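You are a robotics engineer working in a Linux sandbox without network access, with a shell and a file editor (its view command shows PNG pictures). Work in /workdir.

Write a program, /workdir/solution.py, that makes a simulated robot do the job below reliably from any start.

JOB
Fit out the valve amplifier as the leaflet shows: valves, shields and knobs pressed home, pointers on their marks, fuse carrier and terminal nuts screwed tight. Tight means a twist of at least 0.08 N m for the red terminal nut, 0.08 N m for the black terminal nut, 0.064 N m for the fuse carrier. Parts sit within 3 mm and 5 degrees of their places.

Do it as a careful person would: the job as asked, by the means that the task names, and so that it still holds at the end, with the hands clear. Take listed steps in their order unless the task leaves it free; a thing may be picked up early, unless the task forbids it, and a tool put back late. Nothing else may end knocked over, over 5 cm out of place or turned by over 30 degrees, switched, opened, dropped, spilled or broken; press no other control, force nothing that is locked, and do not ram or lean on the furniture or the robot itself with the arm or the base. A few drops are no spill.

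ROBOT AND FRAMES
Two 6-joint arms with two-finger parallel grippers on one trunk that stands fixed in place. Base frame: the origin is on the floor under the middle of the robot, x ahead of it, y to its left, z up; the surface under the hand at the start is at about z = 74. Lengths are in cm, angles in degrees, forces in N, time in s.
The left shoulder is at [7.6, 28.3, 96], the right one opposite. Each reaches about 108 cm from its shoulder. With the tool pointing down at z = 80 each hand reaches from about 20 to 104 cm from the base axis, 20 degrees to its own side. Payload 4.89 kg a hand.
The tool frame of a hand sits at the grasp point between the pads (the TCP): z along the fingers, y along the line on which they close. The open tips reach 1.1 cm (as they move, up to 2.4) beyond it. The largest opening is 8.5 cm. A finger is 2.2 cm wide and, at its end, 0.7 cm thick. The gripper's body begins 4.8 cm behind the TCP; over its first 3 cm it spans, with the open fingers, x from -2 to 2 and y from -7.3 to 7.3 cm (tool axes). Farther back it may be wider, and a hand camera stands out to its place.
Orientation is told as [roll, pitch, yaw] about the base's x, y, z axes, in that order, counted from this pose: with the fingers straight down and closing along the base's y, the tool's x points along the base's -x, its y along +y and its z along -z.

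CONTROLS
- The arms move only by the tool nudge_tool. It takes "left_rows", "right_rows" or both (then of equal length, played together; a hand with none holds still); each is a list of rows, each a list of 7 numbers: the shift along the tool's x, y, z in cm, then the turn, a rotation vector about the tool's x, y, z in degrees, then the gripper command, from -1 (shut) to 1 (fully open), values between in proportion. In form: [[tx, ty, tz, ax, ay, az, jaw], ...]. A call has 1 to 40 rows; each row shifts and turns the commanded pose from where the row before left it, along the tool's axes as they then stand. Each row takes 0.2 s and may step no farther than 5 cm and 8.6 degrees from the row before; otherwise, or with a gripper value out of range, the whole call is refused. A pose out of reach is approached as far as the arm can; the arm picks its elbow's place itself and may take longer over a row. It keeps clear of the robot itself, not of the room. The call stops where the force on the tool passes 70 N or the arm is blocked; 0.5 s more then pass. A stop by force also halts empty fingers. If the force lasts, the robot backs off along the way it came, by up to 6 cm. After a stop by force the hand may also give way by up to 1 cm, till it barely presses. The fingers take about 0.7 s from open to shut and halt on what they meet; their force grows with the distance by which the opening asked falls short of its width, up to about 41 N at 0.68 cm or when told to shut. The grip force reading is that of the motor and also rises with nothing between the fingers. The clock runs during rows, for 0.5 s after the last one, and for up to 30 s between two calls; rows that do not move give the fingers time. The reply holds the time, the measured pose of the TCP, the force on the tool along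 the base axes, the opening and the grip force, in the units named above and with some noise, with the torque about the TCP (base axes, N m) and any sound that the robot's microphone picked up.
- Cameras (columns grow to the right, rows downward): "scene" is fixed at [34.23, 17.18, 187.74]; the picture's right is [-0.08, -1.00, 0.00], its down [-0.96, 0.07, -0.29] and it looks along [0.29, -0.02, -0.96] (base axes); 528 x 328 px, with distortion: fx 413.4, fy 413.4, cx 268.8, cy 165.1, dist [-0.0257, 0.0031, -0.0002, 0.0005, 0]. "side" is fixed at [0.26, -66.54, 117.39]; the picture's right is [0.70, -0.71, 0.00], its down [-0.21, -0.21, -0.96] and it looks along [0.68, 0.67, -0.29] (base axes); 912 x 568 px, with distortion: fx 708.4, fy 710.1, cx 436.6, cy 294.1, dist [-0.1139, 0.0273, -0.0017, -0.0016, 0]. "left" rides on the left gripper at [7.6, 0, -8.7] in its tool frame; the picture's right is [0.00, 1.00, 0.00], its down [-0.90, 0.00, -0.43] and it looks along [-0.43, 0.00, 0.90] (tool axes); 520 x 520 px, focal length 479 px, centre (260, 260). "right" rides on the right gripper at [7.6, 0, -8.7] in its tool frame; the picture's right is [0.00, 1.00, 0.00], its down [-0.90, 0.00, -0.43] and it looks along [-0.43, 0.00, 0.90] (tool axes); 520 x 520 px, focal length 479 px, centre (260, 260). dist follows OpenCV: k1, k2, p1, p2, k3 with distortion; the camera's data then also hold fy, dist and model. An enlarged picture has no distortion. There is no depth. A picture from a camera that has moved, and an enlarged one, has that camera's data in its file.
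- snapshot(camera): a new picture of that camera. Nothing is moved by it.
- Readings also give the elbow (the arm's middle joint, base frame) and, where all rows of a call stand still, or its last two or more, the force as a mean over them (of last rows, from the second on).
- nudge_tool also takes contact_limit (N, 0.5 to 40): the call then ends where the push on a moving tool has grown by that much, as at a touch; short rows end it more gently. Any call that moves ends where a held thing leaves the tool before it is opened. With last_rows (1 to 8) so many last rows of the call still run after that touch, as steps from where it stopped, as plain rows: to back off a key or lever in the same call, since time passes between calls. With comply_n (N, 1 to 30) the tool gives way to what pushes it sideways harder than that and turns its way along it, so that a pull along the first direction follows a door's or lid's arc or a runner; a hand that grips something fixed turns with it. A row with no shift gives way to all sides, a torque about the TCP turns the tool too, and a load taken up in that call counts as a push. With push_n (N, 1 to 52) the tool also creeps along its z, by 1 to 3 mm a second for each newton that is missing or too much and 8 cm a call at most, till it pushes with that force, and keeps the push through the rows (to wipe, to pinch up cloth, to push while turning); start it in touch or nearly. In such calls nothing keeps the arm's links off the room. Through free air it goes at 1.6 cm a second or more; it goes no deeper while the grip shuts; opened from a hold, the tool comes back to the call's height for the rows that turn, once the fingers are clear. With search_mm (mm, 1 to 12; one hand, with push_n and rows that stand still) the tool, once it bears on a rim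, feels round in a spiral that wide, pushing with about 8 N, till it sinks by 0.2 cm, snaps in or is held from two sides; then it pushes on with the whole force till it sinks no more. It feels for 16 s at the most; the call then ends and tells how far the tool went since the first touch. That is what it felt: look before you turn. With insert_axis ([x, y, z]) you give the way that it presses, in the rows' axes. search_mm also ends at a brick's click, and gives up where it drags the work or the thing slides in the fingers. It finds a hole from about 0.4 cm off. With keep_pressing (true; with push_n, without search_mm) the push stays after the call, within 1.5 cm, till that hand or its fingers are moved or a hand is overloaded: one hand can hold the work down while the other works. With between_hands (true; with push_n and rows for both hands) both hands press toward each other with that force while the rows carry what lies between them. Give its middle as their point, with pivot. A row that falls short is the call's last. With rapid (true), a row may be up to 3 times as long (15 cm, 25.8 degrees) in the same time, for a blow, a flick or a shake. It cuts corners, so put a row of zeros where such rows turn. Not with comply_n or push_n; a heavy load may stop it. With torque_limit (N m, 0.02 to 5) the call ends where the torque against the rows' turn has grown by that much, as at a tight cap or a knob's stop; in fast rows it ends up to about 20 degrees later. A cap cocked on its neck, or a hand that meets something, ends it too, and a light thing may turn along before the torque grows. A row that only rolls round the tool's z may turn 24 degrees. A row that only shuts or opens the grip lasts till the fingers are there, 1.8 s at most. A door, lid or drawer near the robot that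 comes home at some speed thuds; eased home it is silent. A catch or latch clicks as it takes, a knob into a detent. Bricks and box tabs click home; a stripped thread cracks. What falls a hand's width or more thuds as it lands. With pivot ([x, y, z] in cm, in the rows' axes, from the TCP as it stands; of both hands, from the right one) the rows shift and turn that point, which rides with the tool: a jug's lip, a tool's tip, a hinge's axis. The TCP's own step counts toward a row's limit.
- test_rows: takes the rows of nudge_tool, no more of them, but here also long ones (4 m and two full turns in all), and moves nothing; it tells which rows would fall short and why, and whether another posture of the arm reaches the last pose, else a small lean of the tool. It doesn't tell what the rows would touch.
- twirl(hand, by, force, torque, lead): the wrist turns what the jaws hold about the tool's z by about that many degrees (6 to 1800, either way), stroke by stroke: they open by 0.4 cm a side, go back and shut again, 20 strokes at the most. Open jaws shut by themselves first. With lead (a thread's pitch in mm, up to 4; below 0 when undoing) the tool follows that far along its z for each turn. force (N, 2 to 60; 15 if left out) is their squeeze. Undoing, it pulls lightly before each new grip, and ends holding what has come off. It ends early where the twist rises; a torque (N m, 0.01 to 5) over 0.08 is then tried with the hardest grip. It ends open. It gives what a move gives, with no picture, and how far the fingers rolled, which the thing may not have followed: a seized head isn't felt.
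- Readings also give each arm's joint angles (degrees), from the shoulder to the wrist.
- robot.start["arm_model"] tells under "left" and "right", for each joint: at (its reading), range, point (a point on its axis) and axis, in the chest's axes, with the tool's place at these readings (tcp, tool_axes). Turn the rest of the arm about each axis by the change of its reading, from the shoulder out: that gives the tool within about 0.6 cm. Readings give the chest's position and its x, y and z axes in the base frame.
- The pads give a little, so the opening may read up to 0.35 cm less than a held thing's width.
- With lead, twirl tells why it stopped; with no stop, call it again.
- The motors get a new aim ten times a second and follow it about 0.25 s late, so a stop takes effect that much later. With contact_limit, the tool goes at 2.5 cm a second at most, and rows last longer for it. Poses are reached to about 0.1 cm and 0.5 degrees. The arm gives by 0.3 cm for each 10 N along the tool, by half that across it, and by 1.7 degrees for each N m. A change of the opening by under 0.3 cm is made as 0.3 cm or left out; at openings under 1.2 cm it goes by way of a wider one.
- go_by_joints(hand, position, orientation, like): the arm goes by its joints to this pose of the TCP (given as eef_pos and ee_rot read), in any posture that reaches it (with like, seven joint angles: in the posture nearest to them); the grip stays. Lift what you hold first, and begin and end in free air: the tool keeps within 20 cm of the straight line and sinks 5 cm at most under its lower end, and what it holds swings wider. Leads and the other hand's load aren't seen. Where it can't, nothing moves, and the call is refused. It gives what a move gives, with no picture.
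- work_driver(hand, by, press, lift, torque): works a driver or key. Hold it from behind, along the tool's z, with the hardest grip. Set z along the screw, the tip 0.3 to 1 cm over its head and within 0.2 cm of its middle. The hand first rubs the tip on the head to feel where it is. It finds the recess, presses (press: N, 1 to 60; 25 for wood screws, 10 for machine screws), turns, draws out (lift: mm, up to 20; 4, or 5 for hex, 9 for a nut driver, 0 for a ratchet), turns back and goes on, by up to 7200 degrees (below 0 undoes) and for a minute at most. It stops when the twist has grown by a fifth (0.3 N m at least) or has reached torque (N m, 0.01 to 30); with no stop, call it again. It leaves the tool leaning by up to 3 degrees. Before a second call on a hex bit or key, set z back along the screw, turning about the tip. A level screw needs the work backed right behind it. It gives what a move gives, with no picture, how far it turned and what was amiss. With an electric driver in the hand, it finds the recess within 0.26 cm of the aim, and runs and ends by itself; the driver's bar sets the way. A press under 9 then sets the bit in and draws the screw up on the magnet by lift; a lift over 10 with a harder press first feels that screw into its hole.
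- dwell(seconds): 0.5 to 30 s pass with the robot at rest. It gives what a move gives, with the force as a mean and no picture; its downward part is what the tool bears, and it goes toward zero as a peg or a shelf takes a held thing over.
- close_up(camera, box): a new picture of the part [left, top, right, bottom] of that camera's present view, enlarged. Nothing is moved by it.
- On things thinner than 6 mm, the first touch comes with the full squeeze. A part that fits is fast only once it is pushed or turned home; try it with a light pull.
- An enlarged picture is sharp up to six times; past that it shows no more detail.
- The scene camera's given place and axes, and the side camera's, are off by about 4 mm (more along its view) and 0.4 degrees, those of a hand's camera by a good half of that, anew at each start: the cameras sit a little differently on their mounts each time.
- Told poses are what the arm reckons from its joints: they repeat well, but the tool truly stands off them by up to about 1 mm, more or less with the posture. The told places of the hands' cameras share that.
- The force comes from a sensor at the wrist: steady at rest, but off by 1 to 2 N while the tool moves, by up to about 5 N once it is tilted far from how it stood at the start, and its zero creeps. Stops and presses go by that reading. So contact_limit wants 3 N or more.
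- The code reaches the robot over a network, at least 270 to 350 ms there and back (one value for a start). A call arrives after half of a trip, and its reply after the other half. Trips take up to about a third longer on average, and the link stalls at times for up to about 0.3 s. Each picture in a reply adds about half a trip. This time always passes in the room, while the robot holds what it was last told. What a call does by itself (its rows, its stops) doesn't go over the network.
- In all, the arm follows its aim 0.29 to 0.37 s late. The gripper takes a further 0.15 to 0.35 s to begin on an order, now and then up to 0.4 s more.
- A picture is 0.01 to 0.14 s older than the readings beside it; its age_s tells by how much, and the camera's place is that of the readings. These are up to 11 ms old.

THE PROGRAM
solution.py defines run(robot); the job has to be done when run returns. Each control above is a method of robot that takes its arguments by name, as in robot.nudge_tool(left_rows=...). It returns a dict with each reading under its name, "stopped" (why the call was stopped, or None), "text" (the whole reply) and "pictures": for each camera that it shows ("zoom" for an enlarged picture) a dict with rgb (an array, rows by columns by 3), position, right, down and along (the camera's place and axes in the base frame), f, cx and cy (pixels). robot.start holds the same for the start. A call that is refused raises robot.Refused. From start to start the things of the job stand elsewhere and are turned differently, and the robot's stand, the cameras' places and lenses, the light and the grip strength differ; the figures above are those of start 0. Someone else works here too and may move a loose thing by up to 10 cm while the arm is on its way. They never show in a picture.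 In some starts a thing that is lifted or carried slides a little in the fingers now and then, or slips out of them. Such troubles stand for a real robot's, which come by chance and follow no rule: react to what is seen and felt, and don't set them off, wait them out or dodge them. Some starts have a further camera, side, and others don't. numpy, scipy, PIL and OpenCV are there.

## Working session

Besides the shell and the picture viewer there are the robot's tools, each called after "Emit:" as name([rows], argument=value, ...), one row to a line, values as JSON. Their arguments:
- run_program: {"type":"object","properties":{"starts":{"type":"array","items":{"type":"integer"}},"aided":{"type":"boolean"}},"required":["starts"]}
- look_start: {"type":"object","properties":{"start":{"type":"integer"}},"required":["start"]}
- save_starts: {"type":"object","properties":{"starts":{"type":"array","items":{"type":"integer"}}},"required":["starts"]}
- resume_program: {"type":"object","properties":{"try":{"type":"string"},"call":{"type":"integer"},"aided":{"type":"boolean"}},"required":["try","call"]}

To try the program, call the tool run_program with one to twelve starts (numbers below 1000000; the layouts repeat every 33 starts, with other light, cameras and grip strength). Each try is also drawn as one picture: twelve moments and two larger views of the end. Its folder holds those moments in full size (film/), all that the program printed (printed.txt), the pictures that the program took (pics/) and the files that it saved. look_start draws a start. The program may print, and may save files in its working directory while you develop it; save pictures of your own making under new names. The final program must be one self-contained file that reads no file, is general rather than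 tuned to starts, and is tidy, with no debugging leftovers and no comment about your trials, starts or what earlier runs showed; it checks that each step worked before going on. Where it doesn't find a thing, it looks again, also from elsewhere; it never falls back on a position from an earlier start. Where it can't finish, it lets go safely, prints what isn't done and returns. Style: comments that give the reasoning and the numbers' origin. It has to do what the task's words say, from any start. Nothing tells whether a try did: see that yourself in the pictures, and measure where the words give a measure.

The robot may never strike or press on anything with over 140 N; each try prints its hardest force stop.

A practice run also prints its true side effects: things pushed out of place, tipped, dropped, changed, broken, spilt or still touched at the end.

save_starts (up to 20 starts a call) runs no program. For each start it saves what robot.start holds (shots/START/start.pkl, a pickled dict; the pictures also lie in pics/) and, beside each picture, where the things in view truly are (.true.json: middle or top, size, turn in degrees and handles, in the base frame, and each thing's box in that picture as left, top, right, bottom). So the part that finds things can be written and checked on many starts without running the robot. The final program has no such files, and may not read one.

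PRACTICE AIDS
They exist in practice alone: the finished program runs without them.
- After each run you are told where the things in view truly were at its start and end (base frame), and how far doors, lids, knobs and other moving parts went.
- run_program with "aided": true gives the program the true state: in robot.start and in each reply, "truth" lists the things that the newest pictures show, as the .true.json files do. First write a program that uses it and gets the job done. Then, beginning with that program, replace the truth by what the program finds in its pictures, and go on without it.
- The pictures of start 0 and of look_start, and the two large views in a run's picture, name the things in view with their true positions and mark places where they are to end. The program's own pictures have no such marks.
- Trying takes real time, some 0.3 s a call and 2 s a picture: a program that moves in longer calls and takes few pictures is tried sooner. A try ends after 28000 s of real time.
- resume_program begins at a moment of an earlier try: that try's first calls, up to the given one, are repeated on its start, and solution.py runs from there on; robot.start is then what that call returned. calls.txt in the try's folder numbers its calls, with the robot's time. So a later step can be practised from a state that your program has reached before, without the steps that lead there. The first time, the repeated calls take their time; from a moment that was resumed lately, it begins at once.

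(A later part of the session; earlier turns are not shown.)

```bash
cd /workdir && cat src/30_shapes.py src/40_bench.py src/50_views.py
```

```text
# ----------------------------------------------------------------------------
# What the things look like
# ----------------------------------------------------------------------------

# All parts and their seats are bodies of revolution, described along s, the
# height above their foot. The sizes are measured in enlarged pictures.
Section = namedtuple("Section", "s0 s1 r0 r1 material")
TINTS = ["grey", "dark", "dim", "steel", "red", "brown", "wood", "strange"]


class Shape:
    """A stack of sections, and the circles (s, r) that show as edges on it.
    Through a valve's glass show its dim anode and the mirror inside its dome."""

    def __init__(self, name, sections, circles, within=()):
        self.name = name
        self.sections = [Section(*a) for a in sections]
        pieces = self.sections + [Section(*a) for a in within]
        self.opaque = [a for a in pieces if a.material not in ("glass", "dome", "pins")]
        self.length = self.sections[-1].s1
        self.radius = max(max(a.r0, a.r1) for a in self.sections)
        self.large, self.stubby = self.length > 6, self.length < 2
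        # Edge samples, about 0.45 cm apart: s, r, and the angle round the axis
        # (circles) or the slope and the side (flanks).
        self.circle_points = np.array([
            (s, r, a) for s, r in circles
            for a in np.linspace(-np.pi, np.pi, 4 * max(3, round(3.5 * r)), endpoint=False)])
        self.flank_points = np.array([
            (s0 + k * (s1 - s0), r0 + k * (r1 - r0), (r1 - r0) / (s1 - s0), side)
            for s0, s1, r0, r1, material in pieces if material not in ("pins", "dome", "dim")
            for k in middles(max(2, round((s1 - s0) / 0.45))) for side in (-1, 1)])
        # Points well inside, and the tint that any picture should have there.
        inside = [(0.8 * r0 * heading(90.0 * k + 360 * share) + (s0 + share * (s1 - s0)) * UP,
                   TINTS.index(material)) for s0, s1, r0, _, material in pieces if material in TINTS
                  for share in middles(max(2, round((s1 - s0) / 0.7))) for k in range(4)]
        self.inside, self.inside_tints = (np.array([a[k] for a in inside]) for k in (0, 1))

    def radius_at(self, s):
        for s0, s1, r0, r1, _ in self.sections:
            if s <= s1:
                break
        return r0 + (r1 - r0) * np.clip((s - s0) / (s1 - s0), 0, 1)

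    def edges(self, foot, axis, eye):
        """Points on the edges as seen from the eye, their tangents, and which
        of them the shape does not hide itself. Takes stacks of feet and axes."""
        frame = Pose(foot, axes_about(axis, eye - foot))
        away = np.maximum(dot(eye - foot, frame.R[..., 0]), 1e-3)[..., None]
        above = dot(eye - foot, axis)[..., None]

        s, r, a = self.circle_points.T
        circles = (r * np.cos(a), r * np.sin(a), s, -np.sin(a), np.cos(a), 0, True)
        # A flank is where the surface's tangent plane passes through the eye.
        s, r, slope, side = self.flank_points.T
        grazing = (r + slope * (above - s)) / away
        cos = np.clip(grazing, -1, 1)
        sin = side * np.sqrt(1 - cos * cos)
        flanks = (r * cos, r * sin, s, slope * cos, slope * sin, 1, np.abs(grazing) < 1)
        size = foot.shape[:-1] + (len(self.circle_points),)
        x, y, z, tx, ty, tz, seen = (
            np.concatenate([np.broadcast_to(a, size), np.broadcast_to(b, cos.shape)], -1)
            for a, b in zip(circles, flanks))

        dx, dz = away - x, above - z
        dz = np.where(np.abs(dz) < 1e-6, 1e-6, dz)
        for s0, s1, r0, r1, _ in self.opaque:
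            a, b = (s0 + 0.01 - z) / dz, (s1 - 0.01 - z) / dz
            enter, leave = np.maximum(np.minimum(a, b), 0), np.maximum(a, b)
            t = np.clip((y * y - x * dx) / (dx * dx + y * y), enter, leave)
            radius = r0 + (r1 - r0) * np.clip((z + t * dz - s0) / (s1 - s0), 0, 1)
            inside = np.hypot(x + t * dx, y - t * y) < radius - 0.02
            seen = seen & ~(inside & (leave > enter))
        back = np.swapaxes(frame.R, -1, -2)
        return place(frame, np.stack([x, y, z], -1)), np.stack([tx, ty, tz], -1) @ back, seen


def middles(count):
    return (np.arange(count) + 0.5) / count


POWER_SOCKET = Shape("socket", [(0, 1.2, 1.77, 1.77, "white")], [(1.2, 1.77), (1.2, 0.98)])
SMALL_SOCKET = Shape("socket", [(0, 0.9, 1.19, 1.19, "white")], [(0.9, 1.19), (0.9, 0.56)])
FUSE_HOLDER = Shape("holder", [(0, 2.2, 0.88, 0.88, "dark")], [(0, 0.88), (2.2, 0.88), (2.2, 0.29)])
POST = Shape("post", [(0, 0.75, 0.97, 0.97, "dark"), (0.75, 2.2, 0.2, 0.2, "steel")],
             [(0, 0.97), (0.75, 0.97), (2.2, 0.2)])
SHAFT = Shape("shaft", [(0, 0.3, 0.5, 0.5, "steel"), (0.3, 1.35, 0.3, 0.3, "steel"),
                        (1.35, 1.6, 0.3, 0.08, "steel")], [(1.6, 0.08)])

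POWER_VALVE = Shape(
    "power valve",
    [(0, 1.1, 0.95, 0.95, "pins"), (1.1, 3.35, 1.63, 1.63, "dark"), (3.35, 8.6, 1.45, 1.45, "glass"),
     (8.6, 9.3, 1.45, 1.05, "dome"), (9.3, 9.7, 1.05, 0.3, "dome")],
    [(1.1, 1.63), (3.35, 1.63), (3.98, 1.16), (7.62, 1.16), (8.6, 1.34)],
    [(4.1, 7.5, 0.55, 0.55, "dim"), (8.6, 9.2, 1.34, 0.98, "mirror")])
RECTIFIER = Shape(
    "rectifier valve",
    [(0, 1.1, 0.95, 0.95, "pins"), (1.1, 3.35, 1.63, 1.63, "brown"), (3.35, 6.97, 1.44, 2.09, "glass"),
     (6.97, 8.93, 2.09, 1.5, "glass"), (8.93, 9.9, 1.5, 1.5, "glass"), (9.9, 10.9, 1.5, 0.6, "dome")],
    [(1.1, 1.63), (3.35, 1.63), (3.98, 1.2), (8.52, 1.2), (9.79, 1.39)],
    [(4.1, 8.4, 0.55, 0.55, "dim"), (9.8, 10.4, 1.39, 0.92, "mirror")])
SMALL_VALVE = Shape(
    "small valve",
    [(0, 0.7, 0.55, 0.55, "pins"), (0.7, 4.5, 1.05, 1.05, "glass"), (4.5, 5.4, 1.05, 0.4, "dome")],
    [(1.0, 1.04), (1.39, 0.85), (4.3, 0.88), (5.4, 0.36)],
    [(1.5, 4.0, 0.45, 0.45, "dim"), (4.5, 5.4, 0.9, 0.36, "mirror")])
SHIELD_HOLE = 0.58
SHIELD = Shape("valve shield", [(0, 6.2, 1.385, 1.385, "steel")],
               [(0, 1.385), (0, 1.245), (6.2, 1.385), (6.2, SHIELD_HOLE)])
POINTER_HEIGHT, POINTER_HALF_WIDTH = 1.85, 0.1
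KNOB = Shape("pointer knob", [(0, 1.8, 1.235, 1.235, "dark")], [(0, 1.235), (1.77, 1.195)])
RED_NUT, BLACK_NUT = (
    Shape(name + " terminal nut", [(0, 0.4, 0.7, 0.7, material), (0.4, 1.5, 0.98, 0.98, material)],
          [(0, 0.7), (0, 0.33), (0.4, 0.98), (1.5, 0.98), (1.5, 0.33)])
    for name, material in (("red", "red"), ("black", "dark")))
FUSE_CARRIER = Shape("fuse carrier", [(0, 2.0, 0.265, 0.265, "steel"), (2.0, 3.4, 0.885, 0.885, "grey")],
                     [(0, 0.265), (2.0, 0.885), (3.4, 0.85)])


@dataclass(eq=False)
class Part:
    """A part and its pose: at its foot, z along it, and x along a knob's pointer."""
    shape: Shape
    pose: Pose
    seat: object = None  # once it stands on it
    fast: bool = False  # once it was heard to snap in, or felt to be tight

    @property
    def axis(self):
        return self.pose.R[:, 2]

    @property
    def middle(self):
        return self.pose.p + self.axis * self.shape.length / 2

    @property
    def top(self):
        return self.pose.p + self.axis * self.shape.length

    def flipped(self):
        return replace(self, pose=Pose(self.top, self.pose.R * [1, -1, -1]))

    def solids(self):
        """Cylinders; a cone is cut into slices that differ by 1.5 mm at most."""
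        solids = []
        for s0, s1, r0, r1, _ in self.shape.sections:
            cuts = np.linspace(0, 1, 2 + min(int(abs(r1 - r0) / 0.15), int((s1 - s0) / 0.6)))
            solids += [cylinder(self.pose, 0, 0, r0 + (a + b) / 2 * (r1 - r0),
                                (s0 + a * (s1 - s0), s0 + b * (s1 - s0))) for a, b in zip(cuts, cuts[1:])]
        return solids

    def spheres(self):
        """Small spheres that line its surface."""
        centres = [(min(r0, r1) - 0.25) * heading(a) + s * UP for s0, s1, r0, r1, _ in self.shape.sections
                   for s in np.linspace(s0 + 0.2, s1 - 0.2, 2 + int((s1 - s0) / 1.5))
                   for a in middles(6) * 360]
        return place(self.pose, np.array(centres)), np.full(len(centres), 0.25)
# ----------------------------------------------------------------------------
# The bench
# ----------------------------------------------------------------------------

# The table, the board with its racks and the chassis start in the same places towards
# each other. They are given in the bench frame: its origin is on the table under
# the middle of the chassis, and x runs from the front of the chassis to its rear.
# The sizes are measured in the hand cameras' pictures.
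TABLE_HEIGHT = 74.0
MAT, DECK = 0.8, 6.0
TABLE = ((-48, 36), (-61.5, 61.5), (-5, 0))
BOARD = ((-20.5, 12.5), (-41, 41), (0, MAT))
GREEN_MAT = ((-20, 12), (-40.5, 40.5), (0, MAT + 0.01))
RACKS = [((3.5, 8.5), (20, 40), (MAT, 2.2)), ((3.5, 8.5), (-35, -22), (MAT, 2.2)),
         ((-5.8, -2.2), (23.5, 36), (MAT, 3.0)), ((-5.8, -2.2), (-27.5, -22.5), (MAT, 3.0))]
# The holes in the racks: x, y, the height of the rim, and the radius.
RACK_HOLES = np.array([(6, y, 2.2, 1.07) for y in (23, 30, 37, -25, -32)]
                      + [(-4, 33.5, 3.0, 0.65), (-4, -25, 3.0, 0.65), (-4, 25.5, 3.0, 0.35)])
CHASSIS = ((-10, 10), (-17, 17), (MAT, DECK))
CREAM_DECK = ((-9.8, 9.8), (-15.5, 15.5), (MAT, DECK + 0.01))
TRANSFORMERS = [((3.3, 9.3), (-1.4, 6), (DECK, 12.2)), ((3.3, 9.3), (7.5, 15), (DECK, 12.2))]

# The seats on the chassis: what each is and where it stands.
Seat = namedtuple("Seat", "name shape x y")
RED_POST = Seat("red post", POST, 6.8, -7.0)
BLACK_POST = Seat("black post", POST, 6.8, -13.0)
HOLDER = Seat("fuse holder", FUSE_HOLDER, -6.8, 14.2)
SHAFTS = [Seat(name + " shaft", SHAFT, -6.6, y)
          for name, y in (("volume", -13.2), ("treble", -7.8), ("bass", -2.4))]
PREAMPS = [Seat(name + " preamp socket", SMALL_SOCKET, -6.8, y)
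           for name, y in (("left", 8.8), ("right", 3.4))]
RECTIFIER_SOCKET = Seat("rectifier socket", POWER_SOCKET, -0.8, 13.0)
POWERS = [Seat(f"power socket {k + 1}", POWER_SOCKET, -0.8, y)
          for k, y in enumerate((6.2, 0.2, -5.8, -11.8))]
SEATS = [RED_POST, BLACK_POST, HOLDER, RECTIFIER_SOCKET] + SHAFTS + PREAMPS + POWERS

# The leaflet's steps. For each kind of part: the heights of its foot over the deck
# where it first meets its seat and where it is home. For a threaded one also how far
# the thread draws it down, and the twist to give it: half as much again as the job
# asks for, since the wrist's reading is off by about 0.02 N m.
Step = namedtuple("Step", "shape seats rim home thread torque", defaults=[0, None])
STEPS = [Step(RED_NUT, [RED_POST], 2.2, 0.8, 0.65, 0.12),
         Step(BLACK_NUT, [BLACK_POST], 2.2, 0.8, 0.65, 0.12),
         Step(FUSE_CARRIER, [HOLDER], 2.2, 0.2, 0.3, 0.096),
         Step(KNOB, SHAFTS, 1.6, 0.3),
         Step(SMALL_VALVE, PREAMPS, 0.9, 0.2),
         Step(SHIELD, PREAMPS, 5.6, 0.05),
         Step(RECTIFIER, [RECTIFIER_SOCKET], 1.2, 0.1),
         Step(POWER_VALVE, POWERS, 1.2, 0.1)]
THREAD_PITCH = 1.0  # in mm
# The job allows 0.3 cm and 5 degrees; the rest is left for the error of measuring.
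HOME_TOLERANCE, POINTER_TOLERANCE = 0.25, 3.5
KIT = [step.shape for step in STEPS for _ in step.seats]

# The leaflet is a card stand behind the chassis, whose place varies. Its frame is
# at the middle of the front foot; the printed face leans back over a base sheet.
LEAFLET_HALF_WIDTH, LEAFLET_DEPTH, LEAFLET_SLANT, LEAFLET_LEAN = 20.8, 17.5, 30.5, 27.0

# The robot's shoulder beam and column, in the base frame.
TRUNK = box(IDENTITY, (-20, 14), (-50, 50), (0, 100))


def within(xy, extent, margin=0.0):
    (x0, x1), (y0, y1), _ = extent
    x, y = xy[..., 0], xy[..., 1]
    return (x > x0 - margin) & (x < x1 + margin) & (y > y0 - margin) & (y < y1 + margin)


def ground_height(xy):
    """The height of what a thing would rest on, in the bench frame."""
    height = np.zeros(xy.shape[:-1])
    for extent in [BOARD, *RACKS, CHASSIS, *TRANSFORMERS]:
        height = np.where(within(xy, extent), extent[2][1], height)
    return height


def level_frame(x, y, z, yaw):
    p = np.stack(np.broadcast_arrays(x, y, z), -1).astype(float)
    return Pose(p, turn(np.asarray(yaw, float)[..., None] * UP))


def leaflet_face(frame):
    """The frame of the printed face: z runs up along it."""
    return Pose(frame.p, frame.R @ turn(LEAFLET_LEAN * Y))


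class Bench:
    """Where the fixed things stand, and what is known of the loose ones."""

    def __init__(self, frame=None):
        self.frame = frame
        self.dragged = IDENTITY  # how far the chassis, which stands loose, has shifted since
        self.leaflet = None
        self.cloths = []
        self.parts = []

    @property
    def chassis(self):
        return compose(self.frame, self.dragged)

    def drag_chassis(self, by):
        """Notes a shift of the chassis, along its own axes, with all that is on it."""
        back = inverse(self.chassis)
        self.dragged = compose(self.dragged, by)
        for part in self.parts:
            if part.seat:
                part.pose = compose(compose(self.chassis, back), part.pose)

    def at(self, x, y, z):
        return self.frame.p + np.stack(np.broadcast_arrays(x, y, z), -1) @ self.frame.R.T

    def local(self, points):
        return (points - self.frame.p) @ self.frame.R

    def foot_of(self, seat):
        return self.chassis.p + self.chassis.R @ (seat.x, seat.y, DECK)

    def home(self, step, seat):
        """The pose of a part that is home. A knob's mark is straight behind its shaft."""
        return Pose(self.foot_of(seat) + step.home * UP, self.chassis.R)

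    def pointer_error(self, part):
        """How far a knob must turn, seen from above, to point at its mark."""
        if part.shape is not KNOB:
            return 0.0
        return wrap(bearing(self.chassis.R[:, 0]) - bearing(part.pose.R[:, 0]))

    def stands_high(self, part, step):
        return self.local(part.pose.p)[2] > DECK + step.home + HOME_TOLERANCE

    def flaw(self, part, step):
        """What is still wrong with a part on its seat, or None."""
        if abs(self.pointer_error(part)) > POINTER_TOLERANCE:
            return "points beside its mark"
        if not part.fast:
            return "is not tight" if step.thread else "has not snapped in"
        return "stands too high" if self.stands_high(part, step) else None

    def on_seat(self, step, seat):
        return next((a for a in self.parts if a.shape is step.shape and a.seat is seat), None)

    def loose(self, shape=None):
        return [a for a in self.parts if a.seat is None and shape in (None, a.shape)]

    def missing(self):
        """The shapes of the parts whose places are not known."""
        shapes = list(KIT)
        for part in self.parts:
            shapes.remove(part.shape)
        return shapes

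    def furniture(self):
        solids = [box(frame, *extent, material) for frame, material, extents in (
            (self.frame, "wood", [TABLE, BOARD, *RACKS]), (self.frame, "mat", [GREEN_MAT]),
            (self.chassis, None, [CHASSIS, *TRANSFORMERS]), (self.chassis, "deck", [CREAM_DECK]))
            for extent in extents]
        if self.leaflet is None:
            # Not measured yet: allow for wherever it may stand behind the chassis.
            foot, half_width = Pose(self.at(12.5, 0, 0), self.frame.R), LEAFLET_HALF_WIDTH + 8
        else:
            foot, half_width = self.leaflet, LEAFLET_HALF_WIDTH + 0.3
        width = (-half_width, half_width)
        return solids + [box(leaflet_face(foot), (-0.3, 3), width, (-1, LEAFLET_SLANT + 0.5)),
                         box(foot, (0, LEAFLET_DEPTH + 0.5), width, (0, 0.2))]

    def obstacles(self, but=()):
        """Everything solid on the bench, but for some seats and parts."""
        solids = self.furniture() + [TRUNK]
        for seat in SEATS:
            if seat not in but:
                solids += [cylinder(self.chassis, seat.x, seat.y, a.r0, (DECK + a.s0, DECK + a.s1))
                           for a in seat.shape.sections]
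        for part in self.parts:
            if part not in but:
                solids += part.solids()
        return solids
# ----------------------------------------------------------------------------
# Pictures
# ----------------------------------------------------------------------------

RANDOM = np.random.default_rng(0)
GROUNDS = [None, "wood", "mat", "deck"]


class View:
    """A picture and its camera. Colours are kept as logarithms, so that light,
    shade and the camera's colour cast only add to them."""

    def __init__(self, picture, source, mount=IDENTITY):
        self.source, self.blockers = source, []
        self.f = picture["f"]
        self.centre = np.array([picture["cx"], picture["cy"]]) - 0.5
        rgb = np.asarray(picture["rgb"], np.float32)
        if "dist" in picture:
            lens = np.array([[self.f, 0, self.centre[0]], [0, picture["fy"], self.centre[1]], [0, 0, 1]])
            ideal = lens.copy()
            ideal[1, 1] = self.f
            rgb = cv2.undistort(rgb, lens, np.array(picture["dist"], float), None, ideal)
        self.size = np.array(rgb.shape[1::-1])
        # The offset keeps the grain of near-black pixels from counting as contrast.
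        self.colour = np.log(cv2.GaussianBlur(rgb, (0, 0), 0.9) + 10)
        axes = np.array([picture["right"], picture["down"], picture["along"]], float).T
        self.told = Pose(np.array(picture["position"], float), Rotation.from_matrix(axes).as_matrix())
        self.camera = compose(self.told, mount)
        # For a hand's camera: the tool's pose by the camera's data, and by the arm's reading.
        self.tool = self.reading = compose(self.told, inverse(CAMERA))

    def aim(self, pose):
        """A pose seen in the picture, as the arm's readings would tell it."""
        return compose(compose(self.reading, inverse(self.tool)), pose)

    def project(self, points):
        """Pixels, and depths along the camera's axis."""
        q = (points - self.camera.p) @ self.camera.R
        depth = np.maximum(q[..., 2], 0.1)
        return self.centre + q[..., :2] * (self.f / depth)[..., None], depth

    def frames(self, pixels, margin=2):
        return (np.abs(pixels - (self.size - 1) / 2) < (self.size - 1) / 2 - margin).all(-1)

    def expect(self, solids):
        """Works out, for every other pixel, how far off the first of these solids
        (or of the robot's own parts) is, and what it is made of."""
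        u, v = np.meshgrid(*(np.arange(0, a, 2) for a in self.size))
        rays = np.dstack([(np.dstack([u, v]) - self.centre) / self.f, np.ones(u.shape)]) @ self.camera.R.T
        self.depth = np.full(u.shape, np.inf)
        self.ground = np.zeros(u.shape, int)
        for solid in self.blockers + solids:
            pixels, depth = self.project(solid.corners())
            if depth.max() > 0.1:
                (u0, v0), (u1, v1) = np.clip([pixels.min(0) / 2, pixels.max(0) / 2 + 2], 0, 999).astype(int)
                part = np.s_[v0:v1, u0:u1] if depth.min() > 0.1 else np.s_[:, :]
                entry = solid.entry(self.camera.p, rays[part])
                self.ground[part][entry < self.depth[part]] = GROUNDS.index(solid.material)
                self.depth[part] = np.minimum(self.depth[part], entry)

    def shows(self, points):
        """Which points are in the picture and not behind what is expected there."""
        pixels, depth = self.project(points)
        u, v = np.moveaxis(np.clip(pixels / 2 + 0.5, 0, self.size // 2 - 1).astype(int), -1, 0)
        return self.frames(pixels) & (depth < self.depth[v, u] + 0.6)

    def across(self, pixels, tangents):
        """The unit normals, in the picture, of edges with these tangents."""
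        t = tangents @ self.camera.R
        along = t[..., :2] - (pixels - self.centre) * (t[..., 2:] / self.f)
        return unit(np.stack([along[..., 1], -along[..., 0]], -1))


def sample(image, pixels):
    """The image at these pixels, interpolated."""
    count, width = pixels[..., 0].size, 1024
    flat = np.zeros((count + width - count % width, 2), np.float32)
    flat[:count] = pixels.reshape(-1, 2)
    values = cv2.remap(image, flat.reshape(-1, width, 2), None, cv2.INTER_LINEAR,
                       borderMode=cv2.BORDER_REPLICATE)
    return values.reshape(len(flat), -1)[:count].reshape(pixels.shape[:-1] + image.shape[2:])


def climb(score, guesses, spread, rounds=6, tries=40):
    """Improves each guess by random steps that shrink; gives guesses and scores."""
    rows = np.arange(len(guesses))
    for k in range(rounds):
        steps = RANDOM.standard_normal((len(guesses), tries, guesses.shape[1]))
        steps[:, 0] = 0
        trials = guesses[:, None] + steps * np.array(spread) * 0.7 ** k
        scores = score(trials.reshape(-1, guesses.shape[1])).reshape(-1, tries)
        guesses, best = trials[rows, scores.argmax(1)], scores.max(1)
    return guesses, best


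def grid(*ranges):
    return np.array(list(itertools.product(*ranges)), float)


def crispness(view, points, tangents, width):
    """For each point, from 0 to 1: is there an edge within `width` cm of it?"""
    pixels, depth = view.project(points)
    step = view.across(pixels, tangents) * np.maximum(width * view.f / depth, 1.2)[..., None]
    contrast = length(sample(view.colour, pixels + step) - sample(view.colour, pixels - step))
    return contrast / (contrast + 0.2)


Edges = namedtuple("Edges", "points normals offsets strengths pixel")


def find_edges(view, points, tangents, reach):
    """Looks up to `reach` cm to either side of each expected edge for the real
    one. Gives for each the direction in which it looked, how far along that the
    edge lies, its contrast (0 where there is none) and the size of a pixel."""
    pixels, depth = view.project(points)
    normals = view.across(pixels, tangents)
    pixel = depth / view.f
    span = max(reach / np.median(pixel), 2.5)
    steps = np.arange(-np.ceil(span) - 2, np.ceil(span) + 2.1)
    line = pixels[:, None] + steps[:, None] * normals[:, None]
    # Two lines side by side: their mean has less grain, and their difference
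    # tells an edge that runs the wrong way.
    aside = 1.2 * np.stack([normals[:, 1], -normals[:, 0]], -1)[:, None]
    one, other = sample(view.colour, line + aside), sample(view.colour, line - aside)
    both = one + other
    contrast = length(both[:, 2:] - both[:, :-2]) / 4
    askew = length(one - other)[:, 1:-1] / 2.4
    before, here, after = contrast[:, :-2], contrast[:, 1:-1], contrast[:, 2:]
    is_edge = (here > before) & (here >= after) & (askew[:, 1:-1] < 0.7 * here)
    steps = steps[2:-2]
    merit = is_edge * np.sqrt(here) * np.exp(-0.7 * (steps / span) ** 2)
    best = np.arange(len(points)), merit.argmax(1)
    before, here, after = before[best], here[best], after[best]
    offsets = steps[best[1]] + 0.5 * (after - before) / np.maximum(2 * here - before - after, 1e-6)
    found = is_edge[best] & view.frames(pixels, 4)
    ahead = -dot(normals, pixels - view.centre)[:, None] / view.f
    return Edges(points, np.hstack([normals, ahead]) @ view.camera.R.T,
                 np.where(found, offsets * pixel, 0), np.where(found, here, 0), pixel)


def support(found, tolerance=0.045):
    """The share of the expected edges that are there: clear, and within about a
    pixel plus the tolerance."""
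    if not found:
        return 0.0
    offsets, strengths, pixel = (np.concatenate([e[k] for e in found]) for k in (2, 3, 4))
    return float(np.mean(strengths / (strengths + 0.03) * np.exp(-offsets ** 2 / (pixel ** 2 + tolerance ** 2) / 2)))


def slopes(edges, about):
    """How each edge moves with a shift (cm) and a turn (radians) about a point."""
    return np.hstack([edges.normals, np.cross(edges.points - about, edges.normals)])


def moved(pose, twist, about):
    R = turn(np.degrees(twist[3:]))
    return Pose(about + R @ (pose.p - about) + twist[:3], R @ pose.R)


def robust_step(jacobian, edges, tolerance, drift, leeway):
    """The change of the unknowns that brings the model's edges onto the found
    ones. Edges that stay more than `tolerance` off hardly count. The unknowns
    have drifted so far from what was expected, and have this much leeway."""
    offsets, strengths, pixel = (np.concatenate([e[k] for e in edges]) for k in (2, 3, 4))
    # A clear edge is good to about a pixel, since neighbouring samples err alike.
    trust = (strengths / (strengths + 0.03)) ** 2 / (pixel ** 2 + 0.02 ** 2)
    prior = 1 / np.asarray(leeway, float) ** 2
    step = np.zeros(len(prior))
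    for scale in (2.0, 1.4, 1.0, 1.0):
        left = (offsets - jacobian @ step) / (scale * np.maximum(tolerance, pixel))
        weighted = jacobian.T * (trust / (1 + left ** 2) ** 2)
        step = np.linalg.solve(weighted @ jacobian + np.diag(prior), weighted @ offsets - prior * drift)
    return step
```

```bash
cd /workdir && cat src/55_colours.py src/60_finding.py
```

```text
# ----------------------------------------------------------------------------
# Colours
# ----------------------------------------------------------------------------

# Brightness, warmth (red over blue) and greenness, all as logarithms, measured in
# the hand cameras' pictures with their cast taken out. Shade only lowers the first.
GROUND_HUES = np.array([(0, 0, 0), (0, 0.44, 0.03), (-0.57, -0.02, 0.17), (0.08, 0.19, 0)])
# Warmth and greenness of each material, and how far each scatters.
CHROMAS = {"wood": (0.44, 0.03, 0.08, 0.035), "mat": (-0.02, 0.17, 0.06, 0.04),
           "mat's edge": (0.21, 0.1, 0.09, 0.035), "deck": (0.19, 0, 0.05, 0.025),
           "grey": (0.03, -0.035, 0.1, 0.04), "red": (1.06, -0.46, 0.25, 0.1),
           "brown": (0.72, -0.18, 0.17, 0.06)}


def hues(view):
    r, g, b = np.moveaxis(cv2.GaussianBlur(view.colour, (0, 0), 0.8)[::2, ::2], -1, 0)
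    return np.dstack([(r + g + b) / 3, r - b, g - (r + b) / 2])


def colour_cast(views):
    """What one camera and the light add to all hues, from the bench's known colours."""
    return np.median(np.vstack([(hues(view) - GROUND_HUES[view.ground])[view.ground > 0][::7]
                                for view in views]), 0)


def classify(view, cast):
    """Gives the view its tints: how much each pixel looks like each of TINTS. A last
    channel tells where that means anything, which is in front of a known ground."""
    light, warmth, greenness = np.moveaxis(hues(view) - cast, -1, 0)
    odds = {name: np.exp(-((warmth - w) / dw) ** 2 / 2 - ((greenness - g) / dg) ** 2 / 2)
            for name, (w, g, dw, dg) in CHROMAS.items()}
    odds["deck"] *= view.ground == GROUNDS.index("deck")
    odds["strange"] = np.full(light.shape, np.exp(-4.5 ** 2 / 2))
    total = sum(odds.values())
    tints = {name: a / total for name, a in odds.items()}
    tints["dark"] = tints["grey"] * np.clip(0.7 - (light + 0.3) / 0.6, 0.3, 1)
    tints["steel"] = tints["grey"] * np.clip((light + 0.9) / 0.5, 0.1, 1)
    # Glass mirrors what is round it, so an anode may be no more than darker than the ground.
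    darker = np.clip((GROUND_HUES[view.ground, 0] - light - 0.25) / 0.4, 0, 0.8)
    tints["dim"] = np.maximum(tints["dark"], darker * (1 - tints["strange"]))
    known = view.ground > 0
    view.tints = np.dstack([tints[name] * known for name in TINTS] + [known]).astype(np.float32)


def tints_at(views, points):
    """The mean tints at these points over the views that show them; the last
    channel is the number of those views."""
    total = np.zeros(points.shape[:-1] + (len(TINTS) + 1,))
    for view in views:
        shown = view.shows(points)
        if shown.any():
            total[shown] += sample(view.tints, view.project(points[shown])[0] / 2)
    total[..., :-1] /= total[..., -1:] + 0.1
    return total
# ----------------------------------------------------------------------------
# Finding the bench
# ----------------------------------------------------------------------------

def find_board(views):
    """The bench frame to about a centimetre, from the green mat's outline: the
    mat is green but for the chassis and racks, and the table round it is not.
    Gives the frame and a score from 0 to 1."""
    xy = grid(np.arange(-25, 18, 2.1), np.arange(-46, 47, 2.7))
    marks = np.column_stack([xy, ground_height(xy)])
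    green = within(xy, GREEN_MAT) & (marks[:, 2] == MAT)
    weights = np.where(green, 1 / green.sum(), -1 / (~green).sum())
    greenness = []
    for view in views:
        r, g, b = np.moveaxis(view.colour, -1, 0)
        greenness.append(np.clip((np.minimum(g - r, g - b) + 0.03) / 0.12, 0, 1))

    def score(guesses):
        x, y, yaw = guesses.T
        points = place(level_frame(x, y, TABLE_HEIGHT, yaw), marks)
        seen = []
        for view, image in zip(views, greenness):
            pixels = view.project(points)[0]
            seen.append(sample(image, pixels) * view.frames(pixels))
        return np.max(seen, 0) @ weights

    guesses = grid(np.arange(50, 106, 5), np.arange(-40, 41, 5), np.arange(-36, 37, 12))
    guesses = guesses[np.argsort(-score(guesses))[:6]]
    guesses, scores = climb(score, guesses, (2.5, 2.5, 5), rounds=9)
    x, y, yaw = guesses[scores.argmax()]
    return level_frame(x, y, TABLE_HEIGHT, yaw), scores.max()


def find_sockets(bench, views):
    """Corrects the bench frame to a few millimetres by the sockets' dark holes in
    their white rings. Gives the mean contrast between the two."""
    sockets = POWERS + PREAMPS
    circle = heading(middles(8) * 360)
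    marks = np.array([[a.x, a.y, DECK + a.shape.length] + share * a.shape.radius * circle
                      for share in (0.25, 0.78) for a in sockets]).reshape(-1, 3)
    for view in views:
        view.expect(bench.furniture())
    shown = [view.shows(place(bench.frame, marks)).reshape(2, -1).all(0) for view in views]

    def score(guesses):
        x, y, yaw = guesses.T
        points = place(level_frame(x, y, TABLE_HEIGHT, yaw), marks)
        total = 0
        for view, seen in zip(views, shown):
            hole, ring = np.split(sample(view.colour[..., 1], view.project(points)[0]), 2, -1)
            total = total + np.clip(ring - hole, -0.5, 0.7) @ seen
        return total / max(np.sum(shown), 40)

    steps = np.arange(-2.8, 2.9, 0.4)
    guesses = [*bench.frame.p[:2], bearing(bench.frame.R[:, 0])] + grid(steps, steps, (-2, 0, 2))
    guesses, scores = climb(score, guesses[np.argsort(-score(guesses))[:2]], (0.3, 0.3, 1))
    x, y, yaw = guesses[scores.argmax()]
    bench.frame = level_frame(x, y, TABLE_HEIGHT, yaw)
    return scores.max()


def straight_edge(start, end, spacing):
    """Points along a line, and their tangents."""
    start, end = np.array(start, float), np.array(end, float)
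    shares = middles(max(3, round(length(end - start) / spacing)))[:, None]
    return start + shares * (end - start), np.tile(unit(end - start), (len(shares), 1))


def board_lines():
    """The outlines of the mat and of the racks' tops, in the bench frame."""
    lines = []
    for (x0, x1), (y0, y1), (_, z) in [GREEN_MAT, *RACKS]:
        corners = [(x0, y0, z), (x1, y0, z), (x1, y1, z), (x0, y1, z)]
        lines += [straight_edge(corners[k - 1], corners[k], 1.5) for k in range(4)]
    return map(np.concatenate, zip(*lines))


def bench_outlines(bench, view, seats, with_board=False):
    """The edges of these seats that the view should show: points and tangents."""
    outlines = [seat.shape.edges(bench.foot_of(seat), bench.frame.R[:, 2], view.camera.p)
                for seat in seats]
    if with_board:
        points, tangents = board_lines()
        outlines.append((place(bench.frame, points), tangents @ bench.frame.R.T, points[:, 2] > 0))
    points, tangents, seen = map(np.concatenate, zip(*outlines))
    seen &= view.shows(points)
    return points[seen], tangents[seen]


def coarse_shift(view, points, tangents, reach):
    """The shift of the camera across its view that lays the edges best on the picture's."""
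    steps = np.linspace(-reach, reach, 15)
    shifts = grid(steps, steps, [0]) @ view.camera.R.T
    return shifts[crispness(view, points - shifts[:, None], tangents, reach / 8).sum(-1).argmax()]


def calibrate(bench, views):
    """Fits the bench frame and the mounts of the hands' cameras together to the
    bench's edges. Seen from several sides they can't stand in for each other.
    Gives the mounts."""
    # The leeways are the data sheet's: the bench, each mount, each posture's own error.
    leeway = [2, 2, 0.3, 1e-4, 1e-4, 0.05] + 2 * ([0.2] * 3 + [0.004] * 3) + [0.05] * 3 * len(views)
    drift = np.zeros(len(leeway))
    for k, view in enumerate(views):
        view.expect(bench.furniture())
        points, tangents = bench_outlines(bench, view, SEATS)
        if len(points) > 100:
            drift[18 + 3 * k:21 + 3 * k] = coarse_shift(view, points, tangents, 1.1)
    # The board's edges run in close pairs, so they join in only once the fit is near.
    for reach, with_board in ((0.25, False), (0.3, False), (0.25, False), (0.25, True),
                              (0.15, True), (0.1, True), (0.1, True)):
        mounts = {hand: moved(IDENTITY, drift[6 * k + 6:6 * k + 12], np.zeros(3))
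                  for k, hand in enumerate(HANDS)}
        found, jacobian = [], []
        for k, view in enumerate(views):
            own, mount = slice(18 + 3 * k, 21 + 3 * k), 6 + 6 * HANDS.index(view.source)
            view.camera = shifted(compose(view.told, mounts[view.source]), drift[own])
            points, tangents = bench_outlines(bench, view, SEATS, with_board)
            if len(points) > (10 if with_board else 100):
                found.append(find_edges(view, points, tangents, reach))
                block = np.zeros((len(points), len(leeway)))
                block[:, :6] = slopes(found[-1], bench.frame.p)
                block[:, mount:mount + 6] = -slopes(found[-1], view.camera.p) @ np.kron(np.eye(2), view.camera.R)
                block[:, own] = -found[-1].normals
                jacobian.append(block)
        if not found:
            raise Trouble("the chassis is in none of the hands' pictures")
        step = robust_step(np.vstack(jacobian), found, 0.5 * reach, drift, leeway)
        bench.frame = moved(bench.frame, step[:6], bench.frame.p)
        drift += step
    return mounts, support(found)


def find_drag(bench, view):
    """The shift of the chassis that lays its seats best on the picture's edges, and their
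    support. It is sought within 3 cm, which is half the distance between like seats."""
    points, tangents = bench_outlines(bench, view, SEATS)
    points, tangents = place(inverse(bench.chassis), points), tangents @ bench.chassis.R

    def outline(guesses):
        x, y, yaw = guesses.T
        frame = compose(bench.chassis, level_frame(x, y, 0, yaw))
        return place(frame, points), tangents @ np.swapaxes(frame.R, -1, -2)

    def score(guesses, width=0.08):
        return crispness(view, *outline(guesses), width).mean(-1)

    steps = np.arange(-3, 3.1, 0.3)
    guesses = grid(steps, steps, np.arange(-9, 10, 1.5))
    guesses = guesses[np.argsort(-np.concatenate([score(a, 0.2) for a in np.split(guesses, 21)]))[:12]]
    guesses, scores = climb(score, guesses, (0.2, 0.2, 1), rounds=8)
    x, y, yaw = best = guesses[scores.argmax()]
    return level_frame(x, y, 0, yaw), support([find_edges(view, *outline(best), 0.12)])


def find_leaflet(bench, views):
    """The leaflet's frame, from its base sheet's outline: bare wood shows just outside
    it in some view, and in none just inside. The views must expect no leaflet."""
    def outline(grow):
        w = LEAFLET_HALF_WIDTH + grow
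        corners = [(LEAFLET_DEPTH - 4, w, 0), (-grow, w, 0), (-grow, -w, 0), (LEAFLET_DEPTH - 4, -w, 0)]
        return np.vstack([a + middles(10)[:, None] * np.subtract(b, a) for a, b in zip(corners, corners[1:])])

    marks = np.array([outline(grow) for grow in (0.3, 1.2, -0.3, -1.2)]).reshape(-1, 3)
    cells = grid(np.arange(8, 34, 0.25), np.arange(-36, 36, 0.25), [0])
    wood = np.max([tints_at([view], bench.at(*cells.T))[:, TINTS.index("wood")] for view in views], 0)
    wood = wood.reshape(104, -1).astype(np.float32)

    def score(guesses):
        x, y, yaw = guesses.T
        points = place(level_frame(x, y, 0, yaw), marks)
        outside, inside = np.split(sample(wood, (points - cells[0])[..., 1::-1] / 0.25), 2, -1)
        return (outside - inside).mean(-1)

    guesses = grid(np.arange(12, 20), np.arange(-9, 10), np.arange(-9, 10, 3))
    guesses, scores = climb(score, guesses[np.argsort(-score(guesses))[:3]], (0.5, 0.5, 1.5))
    x, y, yaw = guesses[scores.argmax()]
    return compose(bench.frame, level_frame(x, y, 0, yaw)), scores.max()


def find_cloths(bench, views):
    """Heaps of whatever else lies on the table: the space that has a strange colour
    in all views, and slopes no more steeply than a crumpled cloth does."""
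    ranges = [np.arange(*TABLE[0]), np.arange(*TABLE[1]), np.arange(0.5, 18)]
    cells = grid(*ranges).reshape(*map(len, ranges), 3)
    low = tints_at(views, bench.at(*np.moveaxis(cells[:, :, 1], -1, 0)))[..., TINTS.index("strange")]
    patches, count = ndimage.label(ndimage.binary_opening(low > 0.5, np.ones((2, 2))))
    heaps = []
    for k in range(1, count + 1):
        patch = ndimage.binary_fill_holes(patches == k)
        if patch.sum() > 20:
            filled = patch[..., None] & (ranges[2] < 1.5 + 1.6 * ndimage.distance_transform_edt(patch)[..., None])
            tints = tints_at(views, bench.at(*cells[filled].T))
            filled[filled] = (tints[:, TINTS.index("strange")] > 0.5) | (tints[:, -1] < 0.5)
            near = ndimage.find_objects(ndimage.binary_dilation(patch, iterations=8).astype(int))[0]
            heaps.append(Heap(bench.frame, cells[near][0, 0, 0], filled[near]))
    return heaps
```

```bash
cd /workdir && cat src/65_parts.py
```

```text
# ----------------------------------------------------------------------------
# Finding the parts
# ----------------------------------------------------------------------------

LEAST_MERIT, CLOSE_MERIT, SURE_MERIT = 0.25, 0.33, 0.45


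def part_edges(part, views, reach):
    found = []
    for view in views:
        points, tangents, seen = part.shape.edges(part.pose.p, part.axis, view.camera.p)
        seen = seen & view.shows(points)
        if seen.sum() > 5:
            found.append(find_edges(view, points[seen], tangents[seen], reach))
    return found


def fitted(part, views, leeway, axes=np.eye(3), reaches=(0.4, 0.3, 0.2, 0.12), pivot=0.5):
    """The part moved onto its edges in the views, and their support. It has so much leeway
    along these axes (cm) and about them (radians), at this share of its length."""
    basis, drift = np.kron(np.eye(2), axes), np.zeros(6)
    for reach in reaches:
        found, about = part_edges(part, views, reach), part.pose.p + pivot * (part.top - part.pose.p)
        if not found:
            return part, 0.0
        jacobian = np.vstack([slopes(edges, about) for edges in found]) @ basis
        step = robust_step(jacobian, found, reach / 2, drift, leeway)
        drift += step
        part = replace(part, pose=moved(part.pose, basis @ step, about))
    return part, support(part_edges(part, views, 0.12))


def poses_of(shape, guesses):
    """Poses from rows of: the middle, and the axis at any length."""
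    axes = unit(guesses[:, 3:])
    return Pose(guesses[:, :3] - axes * shape.length / 2, axes_about(axes))


def float_height(bench, shape, poses):
    """How far a part so placed is above the ground."""
    s = np.linspace(0, shape.length, 9)
    axis = poses.R[..., 2]
    points = bench.local(poses.p[:, None] + s[:, None] * axis[:, None])
    radii = np.array([shape.radius_at(a) for a in s]) * length(axis[:, None, :2])
    in_hole = (length(points[:, :1, :2] - RACK_HOLES[:, :2]) < 0.4).any(-1) & (axis[:, 2] > 0.97)
    return (points[..., 2] - radii - ground_height(points)).min(-1) + in_hole * shape.sections[0].s1


def likeness(bench, shape, poses, views):
    """How well the tints agree with a part so placed, 1 at best, less for floating or sinking."""
    tints = tints_at(views, place(poses, shape.inside))
    agree = np.take_along_axis(tints, shape.inside_tints[None, :, None], -1)[..., 0].mean(-1)
    return agree - 0.3 * np.maximum(np.abs(float_height(bench, shape, poses)) - 0.15, 0)


def outline_score(shape, poses, views, width):
    """The share of a part's edges that have an edge of the pictures within `width`."""
    total, count = 0, 3
    for view in views:
        points, tangents, seen = (a[:, ::2] for a in shape.edges(poses.p, poses.R[..., 2], view.camera.p))
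        seen = seen & view.shows(points)
        total = total + (crispness(view, points, tangents, width) * seen).sum(-1)
        count = count + seen.sum(-1)
    return total / count


def thinned(points, spacing):
    """The numbers of those points that keep this far from all earlier ones."""
    left, kept = np.arange(len(points)), []
    while len(left):
        kept.append(left[0])
        left = left[length(points[left] - points[left[0]]) > spacing]
    return np.array(kept, int)


def spots(bench, views, around=None, radius=np.inf):
    """Points just above the ground where the tints say that something is."""
    xy = grid(np.arange(*TABLE[0], 0.4), np.arange(*TABLE[1], 0.4))
    xy = xy[(length(xy[:, None] - RACK_HOLES[:, :2]) > RACK_HOLES[:, 3] + 0.5).all(-1)]
    points = bench.at(*xy.T, ground_height(xy) + 1.1)
    if around is not None:
        points = points[length((points - around)[:, :2]) < radius]
    tints = tints_at(views, points)
    strength = np.maximum(tints[:, [TINTS.index(a) for a in ("grey", "red", "brown")]].sum(-1),
                          0.7 * tints[:, TINTS.index("dim")])
    points = points[np.argsort(-strength)[:min((strength > 0.3).sum(), 5000)]]
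    return points[thinned(points, 0.7)]


def resting_guesses(bench, shape, places):
    """For each place, the ways in which a shape can stand there or lie across it."""
    axes = np.vstack([UP, -UP, heading(middles(24) * 360)])
    guesses = np.dstack(np.broadcast_arrays(*places.T[..., None], *axes.T)).reshape(-1, 6)
    guesses[:, 2] -= float_height(bench, shape, poses_of(shape, guesses))
    return guesses.reshape(len(places), len(axes), 6)


def nearest_views(views, point, count):
    """The views that show the point in most detail."""
    return sorted((view for view in views if view.shows(point)),
                  key=lambda view: length(view.camera.p - point) / view.f)[:count]


def best_fit(bench, shape, guesses, views):
    """The best fit that these guesses lead to, as (merit, part). The best guess that
    stands, the best on its head and a few that lie each get their chance."""
    def score(rows):
        poses = poses_of(shape, rows)
        return outline_score(shape, poses, views, 0.15) + likeness(bench, shape, poses, views)

    guesses = guesses[np.argsort(-score(guesses))]
    lying = guesses[np.abs(guesses[:, 5]) < 0.5]
    guesses = np.vstack([guesses[guesses[:, 5] > 0.5][:1], guesses[guesses[:, 5] < -0.5][:1],
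                         lying[thinned(lying[:, 3:], 0.45)[:4]]])
    lies = np.abs(guesses[:, None, 5:]) < 0.5
    spread = np.where(lies, [0.25, 0.25, 0.1, 0.12, 0.12, 0.01 * shape.length], [0.25, 0.25, 0.05, 0, 0, 0])
    guesses, scores = climb(score, guesses, spread, rounds=4, tries=20)
    fits = [fitted(Part(shape, Pose(*pose)), views, [0.5] * 3 + [0.3] * 3, reaches=(0.3, 0.2, 0.12))
            for pose in zip(*poses_of(shape, guesses[scores > scores.max() - 0.3]))]
    return max(((merit(bench, part, views, edges), part) for part, edges in fits), key=lambda a: a[0])


def candidates(bench, shape, views, places, count):
    """The shape fitted at the places whose tints suit it best, as (merit, part)."""
    guesses = resting_guesses(bench, shape, places)
    scores = likeness(bench, shape, poses_of(shape, guesses.reshape(-1, 6)), views).reshape(len(places), -1)
    rankings = [(np.s_[:], scores.max(1), count)]
    if shape.large:
        # A standing valve shows little of its tints from above, so its outline counts too.
        standing = np.where(scores[:, 0] > 0.3, scores[:, 0], 0)
        if standing.any():
            poses = poses_of(shape, guesses[standing > 0, 0])
            standing[standing > 0] += 3 * outline_score(shape, poses, views, 0.35)
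        rankings.append((np.s_[:1], standing, 4))
    found = []
    for ways, ranking, count in rankings:
        order = np.argsort(-ranking)
        for k in order[thinned(places[order], 0.8 + shape.radius)[:count]]:
            if ranking[k] > 0.3:
                near = (length(places - places[k]) < 1.3)[:, None] & (scores[:, ways] > scores[k, ways].max() - 0.5)
                found.append(best_fit(bench, shape, guesses[:, ways][near], nearest_views(views, places[k], 4)))
    return found


def in_racks(bench, shape, views):
    """The shape fitted in each rack hole that is made for it, as (merit, part)."""
    plug, found = shape.sections[0], []
    for x, y, z, radius in RACK_HOLES:
        part = Part(shape, Pose(bench.at(x, y, z - plug.s1), bench.frame.R))
        if 0 < radius - plug.r0 < 0.2 and plug.s1 < shape.length - 1.2:
            near = nearest_views(views, part.middle, 4)
            part, edges = fitted(part, near, [0.1] * 3 + [0.03] * 3, reaches=(0.25, 0.15))
            found.append((merit(bench, part, near, edges), part))
    return found


def merit(bench, part, views, edges):
    """How sure it is that the part is there. The edges count most."""
    return edges * (0.4 + 0.6 * max(likeness(bench, part.shape, stack([part.pose]), views)[0], 0))


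def overlap(part, solids):
    core = np.linspace(part.pose.p, part.top, 12)[1:-1]
    return min(clearance(solids, *part.spheres()), clearance(solids, core, 0.25)) < -0.45


def find_parts(bench, views, wanted, around=None, radius=np.inf):
    """Looks for these shapes wherever no known part lies. Large shapes come first,
    since a small one can pass for a piece of them. Of each size the sure finds come
    first, which leaves fewer places to try for the rest."""
    wanted, found = list(wanted), []
    places = spots(bench, views, around, radius)
    for large, least in itertools.product((True, False), (SURE_MERIT, LEAST_MERIT)):
        taken = [solid for part in bench.parts + found for solid in part.solids()]
        places = places[clearance(taken, places[:, None], 0) > 0.2]
        options = []
        for shape in dict.fromkeys(a for a in wanted if a.large == large):
            options += in_racks(bench, shape, views)
            if len(places):
                options += candidates(bench, shape, views, places, 4 + 2 * wanted.count(shape))
        for score, part in sorted(options, key=lambda a: -a[0]):
            if score > least and part.shape in wanted and not overlap(part, taken):
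                wanted.remove(part.shape)
                found.append(part)
                taken += part.solids()
    return found


def top_views(part, views):
    """The views that show the part's top face at a slant of 20 degrees or more."""
    return [view for view in views if view.shows(part.top) and angle(view.camera.p - part.top, part.axis) < 70]


def read_pointer(knob, views):
    """The knob with its x along its pointer, a bright bar on its top, and how
    clearly that shows, from 0 to 1."""
    rolls = knob.pose.R @ turn(np.arange(0, 360, 4)[:, None] * UP)
    marks = grid(np.linspace(0.25, 1.05, 6), (0, -0.25, 0.25), [POINTER_HEIGHT])
    contrast = 0
    for view in views:
        pixels = view.project(place(Pose(knob.pose.p, rolls), marks))[0]
        light = sample(view.colour, pixels).mean(-1).reshape(len(rolls), -1, 3)
        contrast = contrast + np.clip((light[..., 0] - light[..., 1:].max(-1)) / 0.4, 0, 1).mean(-1) / len(views)
    R = rolls[contrast.argmax()]
    # The bar's long edges give its direction. Its offset is left free, so that a
    # small error in the knob's place does not pass for a turn.
    marks = grid(np.linspace(0.25, 1.15, 16), (-POINTER_HALF_WIDTH, POINTER_HALF_WIDTH), [POINTER_HEIGHT])
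    for _ in range(3):
        turns = []
        for view in views:
            points = place(Pose(knob.pose.p, R), marks)
            edges = find_edges(view, points, np.tile(R[:, 0], (len(marks), 1)), 0.09)
            terms = np.column_stack([marks[:, 0], marks[:, 1] > 0, marks[:, 1] < 0])
            jacobian = dot(edges.normals, R[:, 1])[:, None] * terms
            turns.append(robust_step(jacobian, [edges], 0.03, np.zeros(3), [1, 0.3, 0.3])[0])
        R = R @ turn(np.degrees(np.mean(turns)) * UP)
    return replace(knob, pose=Pose(knob.pose.p, R)), contrast.max()


def top_mark(part, views):
    """How clearly what marks a knob's or a shield's top shows there; a half if it can't be seen."""
    views = top_views(part, views)
    if not views or part.shape not in (KNOB, SHIELD):
        return 0.5
    if part.shape is KNOB:
        return read_pointer(part, views)[1]
    rim = heading(middles(24) * 360) @ part.pose.R.T
    return support([find_edges(view, part.top + SHIELD_HOLE * rim, np.cross(part.axis, rim), 0.15)
                    for view in views], 0.07)


def measured(bench, part, views):
    """The part as close views show it, and its merit. From afar a stubby part may
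    have been taken to lie any way round, and a shield's ends look alike."""
    options = [fitted(part, views, [0.5] * 3 + [0.3] * 3)[0]]
    if not part.shape.large:
        guesses = resting_guesses(bench, part.shape, part.middle[None])[0]
        options.append(best_fit(bench, part.shape, guesses, views)[1])
    rated = []
    for guess in options + [a.flipped() for a in options]:
        guess, edges = fitted(guess, views, [0.3] * 3 + [0.2] * 3, reaches=(0.3, 0.2, 0.12))
        score = merit(bench, guess, views, edges)
        rated.append((score + 0.5 * top_mark(guess, views), score, guess))
    _, score, part = max(rated, key=lambda a: a[0])
    if angle(part.axis, UP) < 4:
        # It stands on its foot, so it is as upright as the bench is level.
        part = replace(part, pose=swung(part.pose, UP, part.middle))
    if part.shape is KNOB and top_views(part, views):
        part = read_pointer(part, top_views(part, views))[0]
    return part, score


def way_up_is_clear(part, views):
    return part.shape not in (KNOB, SHIELD) or top_mark(part, views) > 0.58


def in_hand(held, views):
    """The held part, in the tool frame, as the views show it; the first is its own hand's.
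    The pads keep it in their middle plane, but in that it may have slid and turned."""
    shape, tool = held.shape, views[0].tool

    def posed(slides):
        x, z, pitch = slides.T
        turned = turn(pitch[:, None] * Y)
        slid = Pose(np.column_stack([x, 0 * x, z]) + held.middle - turned @ held.middle, turned)
        return compose(tool, compose(slid, held.pose))

    def score(slides):
        return outline_score(shape, posed(slides), views, 0.12) - 0.03 * length(slides * [1, 1, 0.1])

    slides = grid(*[np.linspace(-1.5, 1.5, 11)] * 2, np.linspace(-24, 24, 7))
    slides, _ = climb(score, slides[np.argsort(-score(slides))[:4]], (0.15, 0.15, 4), rounds=4, tries=20)
    # The part counts as where it was gripped, within a millimetre, unless another
    # place suits clearly better.
    part, edges = fitted(Part(shape, compose(tool, held.pose)), views,
                         [0.08, 0.08, 0.08, 0.01, 0.04, 0.01], tool.R, (0.2, 0.15, 0.1))
    edges += 0.05
    for pose in zip(*posed(slides)):
        other, its_edges = fitted(Part(shape, Pose(*pose)), views,
                                  [0.3, 0.08, 0.3, 0.01, 0.15, 0.01], tool.R, (0.2, 0.15, 0.1))
        if its_edges > edges:
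            part, edges = other, its_edges
    if edges < LEAST_MERIT:
        raise Trouble(f"the {shape.name} can't be made out between the fingers")
    if shape is KNOB:
        part = read_pointer(part, views[:1])[0]
    return Part(shape, compose(inverse(tool), part.pose))


def bareness(bench, part, seat, views):
    """How clearly those edges show that a part on this seat would hide."""
    found = []
    for view in views:
        under = [Part(seat.shape, Pose(bench.foot_of(seat), bench.chassis.R))]
        under += [a for a in bench.parts if a.seat is seat and a.shape is not part.shape]
        points, tangents, seen = under[-1].shape.edges(under[-1].pose.p, UP, view.camera.p)
        seen &= view.shows(points) & hidden(part.solids(), view.camera.p, points + 0.1 * UP)
        if seen.sum() > 5:
            found.append(find_edges(view, points[seen], tangents[seen], 0.12))
    return support(found)


def seen_on_seat(bench, step, seat, views):
    """The step's part as the views show it on this seat, and its edges' support. From above
    its height shows poorly, so it counts as home unless another height suits clearly better."""
    home, shape = bench.home(step, seat), step.shape

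    def posed(guesses):
        axes = unit(np.column_stack([np.radians(guesses[:, :2]), np.ones(len(guesses))]))
        return Pose(home.p + guesses[:, 2:] * UP, axes_about(axes, home.R[:, 0]))

    # Only a tall part can lean by much: its foot has a little play in the seat.
    leans = np.arange(-6, 7, 1.5) if shape.length > 5 else [0]
    best, most = None, -1
    for height in np.arange(0, step.rim - step.home + 0.2, 0.25):
        guesses = posed(grid(leans, leans, [height]))
        guess = Part(shape, pick_out(guesses, outline_score(shape, guesses, views, 0.1).argmax()))
        part, edges = fitted(guess, views, [0.05, 0.05, 0.15 if height else 0.08, 0.03, 0.03, 0.01],
                             reaches=(0.2, 0.15, 0.1), pivot=0.1)
        if edges - 0.05 * (height > 0) > most:
            best, most = (part, edges), edges - 0.05 * (height > 0)
    part, edges = best
    if shape is KNOB and top_views(part, views):
        part = read_pointer(part, top_views(part, views))[0]
    return part, edges
```

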